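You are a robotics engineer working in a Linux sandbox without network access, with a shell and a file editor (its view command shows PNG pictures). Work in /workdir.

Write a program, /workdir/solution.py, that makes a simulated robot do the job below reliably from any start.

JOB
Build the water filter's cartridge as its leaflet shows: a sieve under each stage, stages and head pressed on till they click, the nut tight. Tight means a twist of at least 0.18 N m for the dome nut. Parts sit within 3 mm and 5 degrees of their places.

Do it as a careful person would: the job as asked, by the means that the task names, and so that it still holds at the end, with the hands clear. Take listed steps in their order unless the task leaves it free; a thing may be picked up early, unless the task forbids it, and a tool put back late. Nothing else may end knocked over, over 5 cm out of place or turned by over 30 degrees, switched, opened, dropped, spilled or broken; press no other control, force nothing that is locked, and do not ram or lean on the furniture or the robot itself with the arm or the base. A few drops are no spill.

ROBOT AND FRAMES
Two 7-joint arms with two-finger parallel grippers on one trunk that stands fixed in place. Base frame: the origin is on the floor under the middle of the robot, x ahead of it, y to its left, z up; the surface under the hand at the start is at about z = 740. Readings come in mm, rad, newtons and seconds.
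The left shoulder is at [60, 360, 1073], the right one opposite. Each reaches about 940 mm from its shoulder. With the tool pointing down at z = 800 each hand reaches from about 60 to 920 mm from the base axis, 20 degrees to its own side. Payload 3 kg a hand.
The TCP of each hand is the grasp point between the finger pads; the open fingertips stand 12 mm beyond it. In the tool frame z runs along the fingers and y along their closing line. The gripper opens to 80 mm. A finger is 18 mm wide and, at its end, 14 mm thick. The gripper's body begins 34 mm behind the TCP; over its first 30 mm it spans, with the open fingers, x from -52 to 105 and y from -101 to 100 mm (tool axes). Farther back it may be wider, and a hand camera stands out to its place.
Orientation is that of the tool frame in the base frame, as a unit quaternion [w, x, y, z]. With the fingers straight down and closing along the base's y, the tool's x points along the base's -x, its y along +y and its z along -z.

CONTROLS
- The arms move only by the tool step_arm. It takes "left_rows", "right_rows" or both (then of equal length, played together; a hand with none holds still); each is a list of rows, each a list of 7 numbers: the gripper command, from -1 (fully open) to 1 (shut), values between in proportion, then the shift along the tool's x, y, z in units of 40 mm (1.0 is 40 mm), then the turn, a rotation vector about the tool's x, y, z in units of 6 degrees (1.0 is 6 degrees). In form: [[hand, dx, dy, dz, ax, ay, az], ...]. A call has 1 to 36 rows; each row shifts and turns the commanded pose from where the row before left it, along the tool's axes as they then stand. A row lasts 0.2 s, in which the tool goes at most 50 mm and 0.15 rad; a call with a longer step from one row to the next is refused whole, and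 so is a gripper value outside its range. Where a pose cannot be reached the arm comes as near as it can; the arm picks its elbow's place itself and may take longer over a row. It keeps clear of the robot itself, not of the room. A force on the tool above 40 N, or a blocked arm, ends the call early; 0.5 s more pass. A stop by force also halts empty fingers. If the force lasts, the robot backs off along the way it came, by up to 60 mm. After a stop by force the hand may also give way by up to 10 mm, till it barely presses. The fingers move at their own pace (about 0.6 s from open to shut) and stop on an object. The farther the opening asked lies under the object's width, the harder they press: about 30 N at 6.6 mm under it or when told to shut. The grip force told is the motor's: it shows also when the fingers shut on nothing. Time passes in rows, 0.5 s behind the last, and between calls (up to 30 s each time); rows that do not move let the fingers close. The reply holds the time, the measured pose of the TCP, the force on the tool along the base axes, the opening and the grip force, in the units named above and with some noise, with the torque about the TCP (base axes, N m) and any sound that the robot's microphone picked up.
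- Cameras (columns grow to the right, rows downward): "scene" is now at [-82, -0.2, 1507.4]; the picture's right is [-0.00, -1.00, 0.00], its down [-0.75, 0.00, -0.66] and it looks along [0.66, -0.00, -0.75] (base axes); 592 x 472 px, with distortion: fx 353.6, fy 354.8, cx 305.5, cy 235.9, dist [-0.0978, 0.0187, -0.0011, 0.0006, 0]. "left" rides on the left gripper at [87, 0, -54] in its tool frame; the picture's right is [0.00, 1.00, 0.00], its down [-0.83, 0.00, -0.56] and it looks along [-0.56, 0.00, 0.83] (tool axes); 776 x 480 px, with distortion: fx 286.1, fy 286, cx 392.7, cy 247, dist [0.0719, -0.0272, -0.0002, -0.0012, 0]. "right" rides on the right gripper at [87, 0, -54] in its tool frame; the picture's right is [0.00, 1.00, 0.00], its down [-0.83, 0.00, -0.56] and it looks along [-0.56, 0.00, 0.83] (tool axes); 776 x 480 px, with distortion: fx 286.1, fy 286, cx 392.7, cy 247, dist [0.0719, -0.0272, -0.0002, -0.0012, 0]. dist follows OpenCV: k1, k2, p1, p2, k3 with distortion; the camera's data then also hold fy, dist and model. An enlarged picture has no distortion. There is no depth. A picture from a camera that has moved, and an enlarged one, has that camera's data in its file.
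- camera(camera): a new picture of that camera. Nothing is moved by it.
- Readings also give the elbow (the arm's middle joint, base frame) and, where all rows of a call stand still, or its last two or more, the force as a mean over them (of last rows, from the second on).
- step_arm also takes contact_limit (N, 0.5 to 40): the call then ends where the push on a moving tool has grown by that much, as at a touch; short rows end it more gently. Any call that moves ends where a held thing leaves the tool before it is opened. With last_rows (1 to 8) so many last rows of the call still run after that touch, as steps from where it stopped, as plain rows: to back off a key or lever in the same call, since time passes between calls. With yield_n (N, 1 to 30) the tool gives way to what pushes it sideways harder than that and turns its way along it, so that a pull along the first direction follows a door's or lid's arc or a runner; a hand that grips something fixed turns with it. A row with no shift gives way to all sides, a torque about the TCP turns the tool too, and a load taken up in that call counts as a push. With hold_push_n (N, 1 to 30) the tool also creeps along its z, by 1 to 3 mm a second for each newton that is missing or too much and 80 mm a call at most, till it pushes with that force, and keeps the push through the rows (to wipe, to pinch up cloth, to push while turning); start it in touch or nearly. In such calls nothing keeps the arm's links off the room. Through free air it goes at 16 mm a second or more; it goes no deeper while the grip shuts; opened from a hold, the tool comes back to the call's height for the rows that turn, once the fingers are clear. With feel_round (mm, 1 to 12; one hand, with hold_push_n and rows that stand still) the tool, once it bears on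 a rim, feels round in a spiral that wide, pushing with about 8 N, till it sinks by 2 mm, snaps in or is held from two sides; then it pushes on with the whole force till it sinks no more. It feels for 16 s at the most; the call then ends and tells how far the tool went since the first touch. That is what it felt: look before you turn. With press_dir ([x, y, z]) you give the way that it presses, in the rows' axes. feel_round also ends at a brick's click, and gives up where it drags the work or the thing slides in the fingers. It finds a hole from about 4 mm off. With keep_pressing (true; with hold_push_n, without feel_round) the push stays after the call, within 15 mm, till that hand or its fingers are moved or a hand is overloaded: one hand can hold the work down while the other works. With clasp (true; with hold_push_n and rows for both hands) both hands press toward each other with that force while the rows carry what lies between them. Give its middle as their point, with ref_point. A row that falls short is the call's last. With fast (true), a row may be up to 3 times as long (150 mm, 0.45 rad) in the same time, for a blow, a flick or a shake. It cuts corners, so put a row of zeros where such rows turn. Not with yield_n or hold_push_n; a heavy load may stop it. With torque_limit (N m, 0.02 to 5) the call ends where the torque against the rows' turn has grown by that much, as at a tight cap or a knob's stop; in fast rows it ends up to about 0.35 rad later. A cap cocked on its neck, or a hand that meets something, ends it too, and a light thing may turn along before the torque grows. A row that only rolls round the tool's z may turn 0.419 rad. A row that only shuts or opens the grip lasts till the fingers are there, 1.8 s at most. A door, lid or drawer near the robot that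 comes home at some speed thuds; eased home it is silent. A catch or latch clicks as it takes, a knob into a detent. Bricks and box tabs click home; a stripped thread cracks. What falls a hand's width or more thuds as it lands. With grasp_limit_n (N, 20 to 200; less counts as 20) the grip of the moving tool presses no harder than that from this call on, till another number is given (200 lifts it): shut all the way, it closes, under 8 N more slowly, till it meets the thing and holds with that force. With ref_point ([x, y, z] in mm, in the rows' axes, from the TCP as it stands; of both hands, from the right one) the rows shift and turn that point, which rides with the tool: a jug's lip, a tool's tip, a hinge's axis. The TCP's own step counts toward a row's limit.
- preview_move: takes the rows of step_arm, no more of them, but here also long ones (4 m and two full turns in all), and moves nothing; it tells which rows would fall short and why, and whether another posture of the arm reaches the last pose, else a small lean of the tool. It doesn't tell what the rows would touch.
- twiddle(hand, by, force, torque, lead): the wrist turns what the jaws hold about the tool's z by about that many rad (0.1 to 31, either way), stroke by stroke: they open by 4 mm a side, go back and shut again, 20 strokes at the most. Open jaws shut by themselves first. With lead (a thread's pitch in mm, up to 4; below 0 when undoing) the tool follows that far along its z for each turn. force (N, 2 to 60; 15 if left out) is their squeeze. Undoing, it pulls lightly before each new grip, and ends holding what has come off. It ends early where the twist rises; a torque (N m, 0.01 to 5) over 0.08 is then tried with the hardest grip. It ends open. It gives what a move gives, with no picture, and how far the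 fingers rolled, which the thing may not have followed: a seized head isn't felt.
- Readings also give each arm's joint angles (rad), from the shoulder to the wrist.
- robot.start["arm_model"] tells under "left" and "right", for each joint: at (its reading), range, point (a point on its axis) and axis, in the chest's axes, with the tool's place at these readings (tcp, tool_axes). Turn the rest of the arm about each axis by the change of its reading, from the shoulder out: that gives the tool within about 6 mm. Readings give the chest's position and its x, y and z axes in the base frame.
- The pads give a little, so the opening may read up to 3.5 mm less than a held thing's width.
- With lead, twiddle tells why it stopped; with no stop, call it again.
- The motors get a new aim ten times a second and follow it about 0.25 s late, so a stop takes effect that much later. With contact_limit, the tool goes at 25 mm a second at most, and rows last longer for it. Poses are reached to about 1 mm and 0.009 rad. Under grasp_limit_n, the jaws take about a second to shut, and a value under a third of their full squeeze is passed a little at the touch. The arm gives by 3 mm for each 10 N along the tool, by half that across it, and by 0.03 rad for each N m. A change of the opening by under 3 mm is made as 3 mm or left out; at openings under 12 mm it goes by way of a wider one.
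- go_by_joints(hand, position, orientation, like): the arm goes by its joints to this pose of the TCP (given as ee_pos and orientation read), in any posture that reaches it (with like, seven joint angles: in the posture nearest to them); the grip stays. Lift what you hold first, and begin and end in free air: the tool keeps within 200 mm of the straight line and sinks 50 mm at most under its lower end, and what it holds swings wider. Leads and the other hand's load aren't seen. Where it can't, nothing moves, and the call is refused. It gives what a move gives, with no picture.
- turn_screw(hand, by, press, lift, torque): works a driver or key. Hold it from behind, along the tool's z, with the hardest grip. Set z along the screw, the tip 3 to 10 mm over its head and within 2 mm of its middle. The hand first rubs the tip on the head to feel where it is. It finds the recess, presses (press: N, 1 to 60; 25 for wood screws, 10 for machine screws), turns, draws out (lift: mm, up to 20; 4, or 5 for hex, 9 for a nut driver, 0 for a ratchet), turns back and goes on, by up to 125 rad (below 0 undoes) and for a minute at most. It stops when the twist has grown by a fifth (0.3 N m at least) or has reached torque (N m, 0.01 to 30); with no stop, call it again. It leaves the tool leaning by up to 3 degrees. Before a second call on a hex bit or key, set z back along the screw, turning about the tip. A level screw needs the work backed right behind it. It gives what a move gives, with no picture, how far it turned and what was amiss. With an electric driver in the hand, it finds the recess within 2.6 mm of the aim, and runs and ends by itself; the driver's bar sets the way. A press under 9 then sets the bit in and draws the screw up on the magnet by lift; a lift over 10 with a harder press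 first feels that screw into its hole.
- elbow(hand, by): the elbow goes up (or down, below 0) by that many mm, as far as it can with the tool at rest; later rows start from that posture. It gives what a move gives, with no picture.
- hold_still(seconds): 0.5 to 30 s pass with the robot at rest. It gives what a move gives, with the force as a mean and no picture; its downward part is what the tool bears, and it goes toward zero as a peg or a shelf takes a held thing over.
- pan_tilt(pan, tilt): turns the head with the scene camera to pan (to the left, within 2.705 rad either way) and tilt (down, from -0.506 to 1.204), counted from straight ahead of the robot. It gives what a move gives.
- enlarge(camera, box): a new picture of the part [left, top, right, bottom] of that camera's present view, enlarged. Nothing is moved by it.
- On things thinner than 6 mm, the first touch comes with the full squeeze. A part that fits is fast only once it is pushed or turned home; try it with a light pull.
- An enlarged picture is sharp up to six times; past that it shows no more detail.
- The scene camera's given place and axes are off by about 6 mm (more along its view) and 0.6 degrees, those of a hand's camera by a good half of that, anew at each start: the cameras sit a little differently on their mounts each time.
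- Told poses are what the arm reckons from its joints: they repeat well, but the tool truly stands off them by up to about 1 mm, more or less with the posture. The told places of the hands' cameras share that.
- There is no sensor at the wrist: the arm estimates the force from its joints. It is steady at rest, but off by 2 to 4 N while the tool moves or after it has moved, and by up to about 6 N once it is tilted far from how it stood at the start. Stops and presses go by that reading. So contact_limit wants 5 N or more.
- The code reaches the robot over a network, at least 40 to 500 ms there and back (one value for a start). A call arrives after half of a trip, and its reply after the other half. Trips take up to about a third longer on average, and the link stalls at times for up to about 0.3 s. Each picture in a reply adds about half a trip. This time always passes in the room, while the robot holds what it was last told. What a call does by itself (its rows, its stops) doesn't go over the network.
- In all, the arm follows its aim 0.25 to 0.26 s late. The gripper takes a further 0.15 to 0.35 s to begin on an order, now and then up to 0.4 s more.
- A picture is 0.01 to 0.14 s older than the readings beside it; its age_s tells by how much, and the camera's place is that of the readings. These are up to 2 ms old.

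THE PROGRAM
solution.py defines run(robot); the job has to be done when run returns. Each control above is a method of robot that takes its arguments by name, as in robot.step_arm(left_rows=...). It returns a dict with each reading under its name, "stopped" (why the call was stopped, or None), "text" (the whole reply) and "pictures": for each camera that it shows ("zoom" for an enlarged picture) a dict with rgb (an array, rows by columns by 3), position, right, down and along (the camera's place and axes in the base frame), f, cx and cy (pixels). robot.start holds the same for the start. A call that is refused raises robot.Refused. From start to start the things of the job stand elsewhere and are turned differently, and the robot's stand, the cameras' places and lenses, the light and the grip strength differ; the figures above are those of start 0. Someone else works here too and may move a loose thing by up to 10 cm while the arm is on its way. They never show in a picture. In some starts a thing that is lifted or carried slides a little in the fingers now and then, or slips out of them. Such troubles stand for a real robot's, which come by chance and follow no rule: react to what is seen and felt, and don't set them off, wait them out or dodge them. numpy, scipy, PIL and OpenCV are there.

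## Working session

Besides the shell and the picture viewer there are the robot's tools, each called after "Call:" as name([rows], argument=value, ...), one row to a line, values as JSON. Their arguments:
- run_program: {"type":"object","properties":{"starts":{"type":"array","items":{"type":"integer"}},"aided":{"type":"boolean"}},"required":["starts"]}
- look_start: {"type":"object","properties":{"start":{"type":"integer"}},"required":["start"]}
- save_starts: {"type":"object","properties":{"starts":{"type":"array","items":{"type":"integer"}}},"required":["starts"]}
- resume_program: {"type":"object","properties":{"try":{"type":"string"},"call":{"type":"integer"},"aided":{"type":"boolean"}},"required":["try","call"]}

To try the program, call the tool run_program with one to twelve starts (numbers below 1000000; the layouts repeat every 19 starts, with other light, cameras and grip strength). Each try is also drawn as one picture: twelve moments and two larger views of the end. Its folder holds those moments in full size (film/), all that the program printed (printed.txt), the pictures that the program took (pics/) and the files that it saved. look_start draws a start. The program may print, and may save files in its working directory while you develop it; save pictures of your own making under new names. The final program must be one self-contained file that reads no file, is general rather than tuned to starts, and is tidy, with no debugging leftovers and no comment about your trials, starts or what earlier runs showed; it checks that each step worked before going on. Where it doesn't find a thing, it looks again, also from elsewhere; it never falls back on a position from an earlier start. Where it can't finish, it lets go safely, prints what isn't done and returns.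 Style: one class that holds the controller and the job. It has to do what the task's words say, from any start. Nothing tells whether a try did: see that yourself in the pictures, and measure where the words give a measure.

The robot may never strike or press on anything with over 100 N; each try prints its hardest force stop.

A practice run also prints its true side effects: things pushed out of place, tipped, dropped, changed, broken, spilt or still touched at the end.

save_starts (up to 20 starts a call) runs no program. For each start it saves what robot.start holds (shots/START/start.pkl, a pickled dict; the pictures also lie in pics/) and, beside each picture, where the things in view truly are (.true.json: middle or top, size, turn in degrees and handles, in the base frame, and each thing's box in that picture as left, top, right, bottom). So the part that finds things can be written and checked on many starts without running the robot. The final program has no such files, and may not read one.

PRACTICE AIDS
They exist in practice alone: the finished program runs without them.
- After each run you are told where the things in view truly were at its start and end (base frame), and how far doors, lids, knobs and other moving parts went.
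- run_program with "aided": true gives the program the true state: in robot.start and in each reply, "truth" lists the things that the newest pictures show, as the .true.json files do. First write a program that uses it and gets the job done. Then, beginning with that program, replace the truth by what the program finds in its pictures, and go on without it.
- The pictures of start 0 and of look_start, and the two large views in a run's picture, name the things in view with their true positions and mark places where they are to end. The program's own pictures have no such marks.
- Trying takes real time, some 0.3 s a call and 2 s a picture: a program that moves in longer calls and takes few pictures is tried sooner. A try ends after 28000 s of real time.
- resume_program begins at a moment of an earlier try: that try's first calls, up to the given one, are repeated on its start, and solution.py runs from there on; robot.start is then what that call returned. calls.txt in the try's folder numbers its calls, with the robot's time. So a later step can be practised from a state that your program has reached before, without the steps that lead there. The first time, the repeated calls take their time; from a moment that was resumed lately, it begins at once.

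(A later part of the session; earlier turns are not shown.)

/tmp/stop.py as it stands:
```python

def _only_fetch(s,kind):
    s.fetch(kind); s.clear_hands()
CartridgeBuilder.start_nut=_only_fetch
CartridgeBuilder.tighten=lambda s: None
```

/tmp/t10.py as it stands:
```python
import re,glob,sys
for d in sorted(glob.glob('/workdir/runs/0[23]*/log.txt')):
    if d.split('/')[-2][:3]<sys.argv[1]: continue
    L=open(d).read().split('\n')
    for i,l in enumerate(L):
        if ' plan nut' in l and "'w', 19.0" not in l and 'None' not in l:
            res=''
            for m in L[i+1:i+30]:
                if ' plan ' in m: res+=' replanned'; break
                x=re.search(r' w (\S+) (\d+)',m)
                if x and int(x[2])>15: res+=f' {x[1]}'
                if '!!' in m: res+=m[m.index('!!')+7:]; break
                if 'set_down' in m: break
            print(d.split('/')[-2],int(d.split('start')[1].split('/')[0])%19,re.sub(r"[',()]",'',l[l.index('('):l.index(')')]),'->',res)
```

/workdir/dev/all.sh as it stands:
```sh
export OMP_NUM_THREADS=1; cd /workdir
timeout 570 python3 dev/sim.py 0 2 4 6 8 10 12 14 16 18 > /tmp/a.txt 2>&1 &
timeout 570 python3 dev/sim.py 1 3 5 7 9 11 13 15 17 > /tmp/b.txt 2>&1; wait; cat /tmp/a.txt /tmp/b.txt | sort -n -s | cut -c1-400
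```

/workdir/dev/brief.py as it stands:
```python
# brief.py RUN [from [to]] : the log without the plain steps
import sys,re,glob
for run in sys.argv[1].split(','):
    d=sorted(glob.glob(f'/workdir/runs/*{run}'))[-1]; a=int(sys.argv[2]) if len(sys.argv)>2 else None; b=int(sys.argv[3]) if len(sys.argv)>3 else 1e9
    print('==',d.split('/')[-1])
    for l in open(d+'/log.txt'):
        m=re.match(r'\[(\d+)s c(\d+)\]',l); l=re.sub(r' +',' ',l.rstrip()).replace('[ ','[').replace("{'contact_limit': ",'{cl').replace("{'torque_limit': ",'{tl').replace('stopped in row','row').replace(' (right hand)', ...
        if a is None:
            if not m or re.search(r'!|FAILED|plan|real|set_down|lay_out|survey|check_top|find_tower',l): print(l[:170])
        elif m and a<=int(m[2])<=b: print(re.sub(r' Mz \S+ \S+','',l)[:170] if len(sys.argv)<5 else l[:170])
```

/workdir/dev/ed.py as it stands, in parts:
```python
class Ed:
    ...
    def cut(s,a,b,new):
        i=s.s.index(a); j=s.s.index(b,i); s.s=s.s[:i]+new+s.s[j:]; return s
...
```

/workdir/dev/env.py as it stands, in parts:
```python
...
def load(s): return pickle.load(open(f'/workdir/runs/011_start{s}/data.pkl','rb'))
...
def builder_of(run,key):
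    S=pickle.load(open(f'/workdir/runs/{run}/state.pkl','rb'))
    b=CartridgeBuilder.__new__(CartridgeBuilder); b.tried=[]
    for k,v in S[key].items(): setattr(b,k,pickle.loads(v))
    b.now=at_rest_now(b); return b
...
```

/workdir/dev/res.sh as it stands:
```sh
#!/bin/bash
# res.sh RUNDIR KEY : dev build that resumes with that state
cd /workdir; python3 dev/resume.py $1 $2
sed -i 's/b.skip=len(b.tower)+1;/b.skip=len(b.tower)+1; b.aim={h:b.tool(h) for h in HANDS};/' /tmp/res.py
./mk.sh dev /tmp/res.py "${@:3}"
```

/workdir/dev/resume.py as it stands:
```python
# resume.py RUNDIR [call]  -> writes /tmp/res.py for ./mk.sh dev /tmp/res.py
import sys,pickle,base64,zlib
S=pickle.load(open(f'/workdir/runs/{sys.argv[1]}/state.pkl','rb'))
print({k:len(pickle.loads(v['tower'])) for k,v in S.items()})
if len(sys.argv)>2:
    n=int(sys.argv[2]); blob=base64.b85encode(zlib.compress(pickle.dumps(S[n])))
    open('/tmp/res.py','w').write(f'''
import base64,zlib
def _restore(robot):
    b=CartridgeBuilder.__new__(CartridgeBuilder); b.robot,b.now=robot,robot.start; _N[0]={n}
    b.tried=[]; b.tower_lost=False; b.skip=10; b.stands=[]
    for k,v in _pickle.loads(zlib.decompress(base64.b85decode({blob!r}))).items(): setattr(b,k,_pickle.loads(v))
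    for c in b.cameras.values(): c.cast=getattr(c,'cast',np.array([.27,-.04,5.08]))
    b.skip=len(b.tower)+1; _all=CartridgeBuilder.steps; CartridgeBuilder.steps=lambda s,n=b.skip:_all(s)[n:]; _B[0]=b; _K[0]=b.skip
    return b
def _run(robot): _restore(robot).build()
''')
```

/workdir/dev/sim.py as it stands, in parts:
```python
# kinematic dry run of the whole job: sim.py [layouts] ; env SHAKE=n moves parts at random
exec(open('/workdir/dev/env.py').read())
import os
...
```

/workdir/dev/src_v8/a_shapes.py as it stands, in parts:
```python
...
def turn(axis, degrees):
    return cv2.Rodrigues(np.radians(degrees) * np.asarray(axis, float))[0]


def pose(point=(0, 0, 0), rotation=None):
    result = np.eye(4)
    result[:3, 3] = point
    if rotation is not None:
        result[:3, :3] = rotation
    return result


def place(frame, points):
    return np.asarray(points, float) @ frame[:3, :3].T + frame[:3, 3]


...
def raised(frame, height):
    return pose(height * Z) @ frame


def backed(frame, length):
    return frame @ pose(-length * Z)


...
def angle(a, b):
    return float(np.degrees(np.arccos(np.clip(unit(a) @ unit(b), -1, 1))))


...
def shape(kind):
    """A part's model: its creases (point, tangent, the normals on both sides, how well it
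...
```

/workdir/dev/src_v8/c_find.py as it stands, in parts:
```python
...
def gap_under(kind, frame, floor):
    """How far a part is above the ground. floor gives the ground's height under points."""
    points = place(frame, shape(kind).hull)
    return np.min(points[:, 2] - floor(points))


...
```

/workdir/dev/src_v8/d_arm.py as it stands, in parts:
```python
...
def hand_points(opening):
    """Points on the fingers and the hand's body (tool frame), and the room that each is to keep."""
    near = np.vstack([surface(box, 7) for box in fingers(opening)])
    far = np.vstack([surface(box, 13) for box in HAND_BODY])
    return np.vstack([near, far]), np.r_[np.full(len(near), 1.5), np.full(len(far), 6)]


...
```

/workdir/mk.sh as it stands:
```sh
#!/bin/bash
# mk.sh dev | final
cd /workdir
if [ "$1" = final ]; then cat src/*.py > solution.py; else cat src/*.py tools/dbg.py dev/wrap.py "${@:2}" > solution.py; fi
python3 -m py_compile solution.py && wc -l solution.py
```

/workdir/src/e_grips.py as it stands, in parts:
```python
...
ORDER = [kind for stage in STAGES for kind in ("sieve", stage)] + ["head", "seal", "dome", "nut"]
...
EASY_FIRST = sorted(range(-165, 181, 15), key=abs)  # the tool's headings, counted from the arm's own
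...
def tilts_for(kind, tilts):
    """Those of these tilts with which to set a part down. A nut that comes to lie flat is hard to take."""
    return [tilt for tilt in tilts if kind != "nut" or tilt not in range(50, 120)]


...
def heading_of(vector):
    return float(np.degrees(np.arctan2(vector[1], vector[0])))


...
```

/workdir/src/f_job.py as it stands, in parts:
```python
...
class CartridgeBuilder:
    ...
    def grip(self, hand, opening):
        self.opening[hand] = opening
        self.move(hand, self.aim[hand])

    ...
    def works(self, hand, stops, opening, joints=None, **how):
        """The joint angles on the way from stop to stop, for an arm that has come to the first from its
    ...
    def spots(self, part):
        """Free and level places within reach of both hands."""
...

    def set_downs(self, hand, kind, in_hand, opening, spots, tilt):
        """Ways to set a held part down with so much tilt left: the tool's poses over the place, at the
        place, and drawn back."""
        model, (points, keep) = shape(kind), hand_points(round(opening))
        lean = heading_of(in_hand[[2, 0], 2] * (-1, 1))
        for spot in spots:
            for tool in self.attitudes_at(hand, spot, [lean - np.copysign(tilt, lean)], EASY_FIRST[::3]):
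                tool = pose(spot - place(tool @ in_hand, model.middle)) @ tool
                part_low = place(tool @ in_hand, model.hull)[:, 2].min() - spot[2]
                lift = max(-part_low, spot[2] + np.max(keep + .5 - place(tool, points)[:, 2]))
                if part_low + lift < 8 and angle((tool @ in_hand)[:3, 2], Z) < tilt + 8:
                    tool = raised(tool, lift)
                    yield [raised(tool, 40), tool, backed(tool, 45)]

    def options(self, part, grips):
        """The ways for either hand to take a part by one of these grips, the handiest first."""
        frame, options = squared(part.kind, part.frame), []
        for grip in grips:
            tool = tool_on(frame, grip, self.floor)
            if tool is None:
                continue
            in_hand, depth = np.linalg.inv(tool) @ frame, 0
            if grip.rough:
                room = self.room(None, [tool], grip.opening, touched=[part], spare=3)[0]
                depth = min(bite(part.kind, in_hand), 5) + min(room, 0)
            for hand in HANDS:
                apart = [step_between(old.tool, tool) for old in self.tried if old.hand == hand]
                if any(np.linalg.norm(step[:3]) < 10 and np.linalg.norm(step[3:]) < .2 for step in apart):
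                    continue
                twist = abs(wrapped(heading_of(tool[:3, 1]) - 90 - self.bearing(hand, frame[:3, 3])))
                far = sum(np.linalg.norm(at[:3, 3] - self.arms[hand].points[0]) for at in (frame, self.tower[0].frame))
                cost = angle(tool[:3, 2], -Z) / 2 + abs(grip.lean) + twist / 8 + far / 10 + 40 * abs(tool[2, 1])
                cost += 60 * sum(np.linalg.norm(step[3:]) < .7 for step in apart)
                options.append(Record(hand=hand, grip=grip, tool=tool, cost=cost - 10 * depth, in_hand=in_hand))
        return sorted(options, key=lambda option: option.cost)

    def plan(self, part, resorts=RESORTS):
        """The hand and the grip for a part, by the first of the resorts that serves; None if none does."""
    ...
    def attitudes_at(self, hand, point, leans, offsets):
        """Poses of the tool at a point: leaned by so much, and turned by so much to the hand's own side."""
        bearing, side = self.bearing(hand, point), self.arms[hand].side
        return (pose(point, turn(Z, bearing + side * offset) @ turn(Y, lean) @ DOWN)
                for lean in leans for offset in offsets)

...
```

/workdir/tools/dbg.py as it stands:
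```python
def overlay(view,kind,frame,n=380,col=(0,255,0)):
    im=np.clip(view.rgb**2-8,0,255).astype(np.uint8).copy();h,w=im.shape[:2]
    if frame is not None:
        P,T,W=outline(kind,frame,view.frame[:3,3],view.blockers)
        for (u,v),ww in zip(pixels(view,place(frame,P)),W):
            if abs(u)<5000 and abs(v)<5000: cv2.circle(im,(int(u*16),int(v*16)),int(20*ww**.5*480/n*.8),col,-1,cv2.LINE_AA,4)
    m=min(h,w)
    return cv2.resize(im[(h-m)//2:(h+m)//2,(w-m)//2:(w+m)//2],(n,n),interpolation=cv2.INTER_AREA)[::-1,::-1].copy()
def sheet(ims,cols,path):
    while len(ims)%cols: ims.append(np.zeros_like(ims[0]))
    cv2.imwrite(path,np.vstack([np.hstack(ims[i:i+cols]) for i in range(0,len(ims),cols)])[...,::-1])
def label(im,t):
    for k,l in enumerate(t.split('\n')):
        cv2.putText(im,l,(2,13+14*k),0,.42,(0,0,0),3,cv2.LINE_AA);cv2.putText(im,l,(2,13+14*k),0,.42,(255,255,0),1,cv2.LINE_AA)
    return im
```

```bash
cd /workdir && python3 - <<'E'
exec(open('/workdir/dev/ed.py').read())
with Ed('src/f_job.py') as e:
    e.cut('    def set_downs','    def options','''    def set_downs(self, hand, kind, in_hand, opening, spots, tilt):
        """Ways to set a held part down with so much tilt left: the tool's poses over the place, at the
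        place, and drawn back. A part that will lie must not point away from the robot, or it cannot be stood up."""
        model, (points, keep) = shape(kind), hand_points(round(opening))
        lean = heading_of(in_hand[[2, 0], 2] * (-1, 1))
        for spot in spots:
            for tool in self.attitudes_at(hand, spot, [lean - np.copysign(tilt, lean)], EASY_FIRST[::3]):
                tool = pose(spot - place(tool @ in_hand, model.middle)) @ tool
                axis, part_low = (tool @ in_hand)[:3, 2], place(tool @ in_hand, model.hull)[:, 2].min() - spot[2]
                lift = max(-part_low, spot[2] + np.max(keep + .5 - place(tool, points)[:, 2]))
                if part_low + lift < 8 and angle(axis, Z) < tilt + 8 and (tilt < 50 or axis[0] < .3):
                    tool = raised(tool, lift)
                    yield [raised(tool, 40), tool, backed(tool, 45)]

''')
E
cat > dev/t_stand.py <<'E'
# offline: how many regrips till a part stands, from any heading
exec(open('/workdir/dev/env.py').read())
run=sys.argv[1]; kind=sys.argv[2]; tilt0=float(sys.argv[3]); roll=float(sys.argv[4]); step=int(sys.argv[5])
S=pickle.load(open(f'/workdir/runs/{run}/state.pkl','rb'))
key=[k for k,v in S.items() if len(pickle.loads(v['tower']))==1+ORDER.index(kind)][-1]
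b=builder_of(run,key); part=[p for p in b.loose if p.kind==kind][0]
for h in range(0,360,step):
    spot=b.spots(part)[0]
    f=pose(spot,turn(Z,h)@turn(X,roll)@turn(Y,tilt0)@turn(Z,90)); part.frame=raised(f,-gap_under(kind,f,b.floor)); seq=[]; t0=time.time()
    for _ in range(4):
        p=b.plan(part)
        if not p: seq.append(None); break
        if p.tilt is None: seq.append('final'); break
        got=next(((t,w) for t in tilts_for(kind,range(0,181,5)) for w in b.set_downs(p.hand,kind,p.in_hand,min(p.grip.width+14,80)-4,b.spots(part),t) if b.works(p.hand,w,p.grip.width+10,touched=[part])),None)
        seq.append((p.hand[0],'rough' if p.grip.rough else '',round(float(p.grip.width)),p.grip.lean,p.tilt,got and got[0]))
        if not got or got[0]<50: break
        f=got[1][1]@p.in_hand
        if kind=='nut': f=pose(f[:3,3],turn(Z,heading_of(f[:3,2]))@turn(Y,124)@turn(Z,90))
        else: f=pose(f[:3,3],turn(Z,heading_of(f[:3,2]))@turn(Y,90)@turn(Z,90))
        part.frame=raised(f,-gap_under(kind,f,b.floor))
    print(h,spot,seq,round(time.time()-t0),flush=True)
E
export OMP_NUM_THREADS=1; (timeout 560 python3 dev/t_stand.py 033_start207 nut 124 0 20 > /tmp/o1 2>&1 &  timeout 560 python3 dev/t_stand.py 033_start154 nut 90 20 30 > /tmp/o2 2>&1; wait); cat /tmp/o1 /tmp/o2
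```

```text
0 [ 510.   -233.57  740.  ] [('r', '', 42, 100, 45, 45)] 5
20 [ 510.   -233.57  740.  ] [('r', '', 42, -85, 120, 120), ('l', '', 42, 95, 40, 40)] 9
40 [ 510.   -233.57  740.  ] [('l', '', 42, 100, 45, 45)] 5
60 [ 510.   -233.57  740.  ] [('l', '', 42, 100, 45, 45)] 4
80 [ 510.   -233.57  740.  ] [('l', '', 42, 95, 40, 40)] 4
100 [ 510.   -233.57  740.  ] [('r', '', 42, -75, 40, 40)] 4
120 [ 510.   -233.57  740.  ] [('r', '', 42, -75, 40, 40)] 5
140 [ 510.   -233.57  740.  ] [('r', '', 42, -75, 40, 40)] 5
160 [ 510.   -233.57  740.  ] [('r', '', 42, -75, 40, 40)] 5
180 [ 510.   -233.57  740.  ] [('r', '', 42, -75, 40, 40)] 5
200 [ 510.   -233.57  740.  ] [('l', '', 42, -75, 40, 40)] 5
220 [ 510.   -233.57  740.  ] [('r', '', 42, -75, 40, 40)] 5
240 [ 510.   -233.57  740.  ] [('r', '', 42, -75, 40, 40)] 4
260 [ 510.   -233.57  740.  ] [('r', '', 42, -75, 40, 40)] 4
280 [ 510.   -233.57  740.  ] [('r', '', 42, -75, 40, 40)] 4
300 [ 510.   -233.57  740.  ] [('r', '', 42, -75, 40, 40)] 5
320 [ 510.   -233.57  740.  ] [('r', '', 42, 100, 45, 45)] 5
340 [ 510.   -233.57  740.  ] [('r', '', 42, 100, 45, 45)] 5
0 [ 480.   -267.16  740.  ] [('r', 'rough', 45, -10, 40, 30)] 7
30 [ 480.   -267.16  740.  ] [('r', 'rough', 43, 20, 40, 40)] 6
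60 [ 480.   -267.16  740.  ] [('r', 'rough', 45, 20, 40, 40)] 7
90 [ 480.   -267.16  740.  ] [('r', 'rough', 45, 20, 40, 40)] 8
120 [ 480.   -267.16  740.  ] [('r', 'rough', 45, 20, 40, 40)] 8
150 [ 480.   -267.16  740.  ] [('r', 'rough', 43, -10, 40, 30)] 6
180 [ 480.   -267.16  740.  ] [('r', 'rough', 45, -10, 40, 30)] 5
210 [ 480.   -267.16  740.  ] [('r', 'rough', 45, -10, 40, 30)] 4
240 [ 480.   -267.16  740.  ] [('r', 'rough', 45, -10, 40, 30)] 5
270 [ 480.   -267.16  740.  ] [('r', 'rough', 45, -10, 40, 30)] 5
300 [ 480.   -267.16  740.  ] [('r', 'rough', 45, -10, 40, 30)] 5
330 [ 480.   -267.16  740.  ] [('r', 'rough', 45, -10, 40, 30)] 6
```

```bash
cd /workdir && sed -i 's/tilt not in range(50, 120)/tilt not in range(45, 120)/' src/e_grips.py && sed -i 's/(tilt < 50 or axis\[0\] < .3)/(tilt < 45 or axis[0] < .3)/' src/f_job.py && sed -i 's/got\[0\]<50/got[0]<45/' dev/t_stand.py
export OMP_NUM_THREADS=1; ( (timeout 250 python3 dev/t_stand.py 033_start207 "sand stage" 180 0 180;  timeout 300 python3 dev/t_stand.py 033_start207 "sand stage" 80 0 45; timeout 200 python3 dev/t_stand.py 033_start207 "dome" 150 0 90 ) > /tmp/o1 2>&1 &  (timeout 280 python3 dev/t_stand.py 033_start154 head 112 0 45; timeout 280 python3 dev/t_stand.py 033_start154 sieve 152 0 90) > /tmp/o2 2>&1; wait); cat /tmp/o1 /tmp/o2
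```

```text
0 [ 480.   -143.09  740.  ] [('r', '', 58, -125, 90, 85), 'final'] 91
180 [ 480.   -173.09  740.  ] [('r', '', 58, -125, 90, 85), 'final'] 89
0 [ 480.   -143.09  740.  ] ['final'] 0
45 [ 480.   -143.09  740.  ] ['final'] 0
90 [ 480.   -143.09  740.  ] ['final'] 0
135 [ 480.   -143.09  740.  ] ['final'] 0
180 [ 480.   -143.09  740.  ] ['final'] 0
225 [ 480.   -143.09  740.  ] ['final'] 0
270 [ 480.   -143.09  740.  ] ['final'] 0
315 [ 480.   -143.09  740.  ] ['final'] 0
0 [ 510.   -233.36  740.  ] [('r', '', 58, -100, 75, 65), 'final'] 39
90 [ 510.   -233.36  740.  ] [('r', '', 58, -95, 60, 50), 'final'] 33
180 [ 510.   -233.36  740.  ] [('r', '', 58, -95, 60, 60), 'final'] 33
270 [ 510.   -233.36  740.  ] [('r', '', 58, -95, 60, 50), 'final'] 36
0 [ 480.  -267.3  740. ] [('r', '', 10, 90, 20, 20)] 4
45 [ 480.  -267.3  740. ] [('l', '', 10, 90, 20, 20)] 3
90 [ 480.  -267.3  740. ] [('r', '', 10, -65, 10, 10)] 3
135 [ 480.  -267.3  740. ] [('l', '', 10, -60, 30, 30)] 6
180 [ 480.  -267.3  740. ] [('l', '', 10, 80, 10, 10)] 4
225 [ 480.  -267.3  740. ] [('r', '', 10, -60, 10, 5)] 3
270 [ 480.  -267.3  740. ] [('r', '', 10, -60, 10, 10)] 2
315 [ 480.  -267.3  740. ] [('r', '', 10, -75, 20, 20)] 3
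0 [450.   -57.33 740.  ] [('r', '', 48, -110, 75, 70), ('l', '', 48, 65, 20, 15)] 17
90 [450.   -57.33 740.  ] [('r', '', 48, -105, 75, 65), ('l', '', 48, 65, 20, 15)] 15
180 [450.   -57.33 740.  ] [('r', '', 48, -105, 75, 65), ('l', '', 48, 65, 20, 15)] 17
270 [450.   -57.33 740.  ] [('r', '', 48, 120, 75, 65), ('l', '', 48, 65, 20, 15)] 15
```

```bash
cd /workdir && bash dev/res.sh 033_start207 409 /tmp/stop.py
```

```text
{53: 1, 94: 1, 121: 2, 144: 3, 170: 4, 191: 5, 217: 6, 240: 7, 268: 8, 291: 9, 316: 10, 381: 11, 409: 12, 555: 13, 638: 13, 643: 13}
1880 solution.py
```

Call:
resume_program(try="033_start207", call=409)

```text
start 207: the program ran to its end; ended at 824 s after 59 calls; force stops 0; side effects: none; picture: runs/035_start207/film.png
truly, at the start (base frame, mm): sieve disc middle [690.0, 77.0, 758.0], turned -86.0 degrees; sieve disc middle [679.0, 161.0, 758.0], turned -86.0 degrees; sieve disc middle [603.0, 101.0, 758.0], turned -86.0 degrees; sieve disc middle [527.0, 174.0, 753.0], turned -133.0 degrees; rubber seal middle [630.0, -188.0, 762.0], turned -86.0 degrees; ceramic dome middle [721.0, -329.0, 774.0], turned 88.0 degrees; clay bead stage middle [821.0, -372.0, 775.0], turned 89.0 degrees; sand stage middle [636.0, 305.0, 770.0], turned -106.0 degrees; zeolite stage middle [843.0, -266.0, 775.0], turned 68.0 degrees; carbon stage middle [788.0, 128.0, 775.0], turned 118.0 degrees; cartridge head middle [480.0, 93.0, 760.0], turned -178.0 degrees; dome nut middle [887.0, -192.0, 749.0], turned -94.0 degrees; mineral stone cage middle [704.0, -47.0, 784.0], turned -86.0 degrees
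truly, at the end (base frame, mm): rubber seal middle [708.0, -47.0, 974.0], turned -131.0 degrees; ceramic dome middle [708.0, -47.0, 999.0], turned 114.0 degrees; clay bead stage middle [708.0, -47.0, 829.0], turned 101.0 degrees; sand stage middle [708.0, -47.0, 864.0], turned -51.0 degrees; zeolite stage middle [708.0, -47.0, 899.0], turned 94.0 degrees; carbon stage middle [708.0, -47.0, 934.0], turned 100.0 degrees; cartridge head middle [708.0, -47.0, 988.0], turned 72.0 degrees; dome nut middle [509.0, -235.0, 750.0], turned 15.0 degrees
The cartridge is built.
```

Call:
resume_program(try="033_start207", call=430)

```text
start 207: the program ran to its end; ended at 873 s after 52 calls; force stops 0; side effects: none; picture: runs/036_start207/film.png
truly, at the start (base frame, mm): sieve disc middle [690.0, 77.0, 758.0], turned -86.0 degrees; sieve disc middle [679.0, 161.0, 758.0], turned -86.0 degrees; sieve disc middle [603.0, 101.0, 758.0], turned -86.0 degrees; sieve disc middle [527.0, 174.0, 753.0], turned -133.0 degrees; rubber seal middle [630.0, -188.0, 762.0], turned -86.0 degrees; ceramic dome middle [721.0, -329.0, 774.0], turned 88.0 degrees; clay bead stage middle [821.0, -372.0, 775.0], turned 89.0 degrees; sand stage middle [636.0, 305.0, 770.0], turned -106.0 degrees; zeolite stage middle [843.0, -266.0, 775.0], turned 68.0 degrees; carbon stage middle [788.0, 128.0, 775.0], turned 118.0 degrees; cartridge head middle [480.0, 93.0, 760.0], turned -178.0 degrees; dome nut middle [887.0, -192.0, 749.0], turned -94.0 degrees; mineral stone cage middle [704.0, -47.0, 784.0], turned -86.0 degrees
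truly, at the end (base frame, mm): rubber seal middle [708.0, -47.0, 974.0], turned -131.0 degrees; ceramic dome middle [708.0, -47.0, 999.0], turned 114.0 degrees; clay bead stage middle [708.0, -47.0, 829.0], turned 101.0 degrees; sand stage middle [708.0, -47.0, 864.0], turned -51.0 degrees; zeolite stage middle [708.0, -47.0, 899.0], turned 94.0 degrees; carbon stage middle [708.0, -47.0, 934.0], turned 100.0 degrees; cartridge head middle [708.0, -47.0, 988.0], turned 72.0 degrees; dome nut middle [510.0, -235.0, 750.0], turned 16.0 degrees
The cartridge is built.
```

```bash
cd /workdir && python3 /tmp/t10.py 035; python3 dev/brief.py 035_start207,036_start207; (bash dev/all.sh 2>&1 | tail -25)
```

```text
035_start207 17 right w 41.6 open 50 lean -20 slope 20 heading 8 tilt 120 spare -5 ->  39.7 39.7
035_start207 17 right w 41.7 open 50 lean -75 slope 49 heading 78 tilt 40 spare 0 ->  40.8 40.8
036_start207 17 right w 41.7 open 64 lean 65 slope 27 heading -162 tilt 10 spare 0 ->  replanned
036_start207 17 right w 43.7 open 52 lean 20 slope 20 heading 0 tilt 40 spare -5 ->  18.9 18.9
== 035_start207
[714s c413] plan nut ('right', 'w', 41.6, 'open', 50, 'lean', -20, 'slope', 20, 'heading', 8, 'tilt', 120, 'spare', -5) 5.8s
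[735s c421] set_down right
[758s c434] plan nut ('right', 'w', 41.7, 'open', 50, 'lean', -75, 'slope', 49, 'heading', 78, 'tilt', 40, 'spare', 0) 4.6s
[776s c441] set_down right
[798s c453] plan nut ('right', 'w', 19.0, 'open', 41, 'lean', 0, 'slope', 0, 'heading', 1, 'tilt', None, 'spare', 0) 0.1s
[810s c460] set_down right
[824s c468] real 146 cpu 37
== 036_start207
[761s c411] !gone nut [876.8 -192.2 752.9]
[761s c411] survey
[776s c419] plan nut ('right', 'w', 41.7, 'open', 64, 'lean', 65, 'slope', 27, 'heading', -162, 'tilt', 10, 'spare', 0) 1.5s
[786s c423] plan nut ('right', 'w', 43.7, 'open', 52, 'lean', 20, 'slope', 20, 'heading', 0, 'tilt', 40, 'spare', -5) 7.4s
[819s c431] set_down right
[843s c444] plan nut ('right', 'w', 19.0, 'open', 41, 'lean', 0, 'slope', 0, 'heading', 76, 'tilt', None, 'spare', 0) 0.1s
[857s c452] set_down right
[873s c461] real 185 cpu 37
0 32s rows 2145 gbj 7 head:r w10 o32 lean85 sl28 tilt20 3s | OK
1 18s rows 2074 gbj 6 nut:r w4 o26 lean0 sl0 tilt0 0s | OK
2 55s rows 2175 gbj 7 nut:r w35 o43 lean30 sl30 tilt120 sp- 8s | lies | nut:r w41 o49 lean50 sl50 tilt40 sp- 25s | slow ('nut',) 36 | OK
3 24s rows 2193 gbj 8 *sieve:l w11 o33 lean0 sl0 tilt0 0s | *head:r w10 o32 lean-85 sl28 tilt30 3s | OK
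4 38s rows 2186 gbj 10 *head:r w10 o32 lean-75 sl39 tilt20 4s | nut:l w42 o50 lean-30 sl30 tilt40 sp- 15s | OK
5 14s rows 1978 gbj 8 OK
6 23s rows 2117 gbj 5 *sieve:l w11 o19 lean0 sl0 tilt0 0s | *dome:r w58 o80 lean0 sl0 tilt0 0s | OK
7 15s rows 1998 gbj 5 OK
8 21s rows 2110 gbj 5 *zeolite:l w58 o80 lean-5 sl5 tilt0 0s | OK
9 21s rows 2175 gbj 8 *sieve:l w11 o33 lean0 sl0 tilt0 0s | *nut:r w4 o26 lean10 sl10 tilt0 0s | OK
10 28s rows 2135 gbj 7 nut:r w42 o50 lean-75 sl49 tilt40 3s | OK
11 21s rows 2154 gbj 8 *dome:r w58 o80 lean-5 sl5 tilt0 0s | nut:r w4 o12 lean0 sl17 tilt0 sp- 0s | OK
12 15s rows 2023 gbj 5 OK
13 28s rows 2247 gbj 7 *zeolite:r w58 o80 lean-10 sl10 tilt0 0s | *head:r w10 o32 lean-70 sl45 tilt20 2s | sand:l w58 o80 lean-35 sl56 tiltNone 0s | OK
14 26s rows 2142 gbj 10 *head:r w10 o32 lean-65 sl36 tilt10 3s | *nut:r w4 o26 lean0 sl0 tilt0 0s | carbon:l w58 o80 lean-35 sl55 tiltNone 0s | OK
15 15s rows 2034 gbj 5 OK
16 16s rows 2049 gbj 5 *nut:r w42 o50 lean15 sl15 tilt0 0s | OK
17 36s rows 2451 gbj 11 [Setback: there is no clear way for the left arm.] | *sieve:l w11 o33 lean0 sl16 tilt0 0s | *head:l w10 o32 lean-60 sl52 tilt10 3s | nut:r w42 o50 lean-20 sl20 tilt120 sp- 5s | lies | nut:r w42 o50 lean-125 sl7 tilt120 0s | lies | nut:l w42 o50 lean95 sl29 tilt40 4s | OK
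18 29s rows 2277 gbj 8 *carbon:l w58 o80 lean75 sl22 tilt20 3s | *head:r w10 o18 lean-80 sl33 tilt30 3s | *nut:r w4 o26 lean0 sl0 tilt0 0s | OK
```

```bash
cd /workdir && ./mk.sh dev
```

```text
1865 solution.py
```

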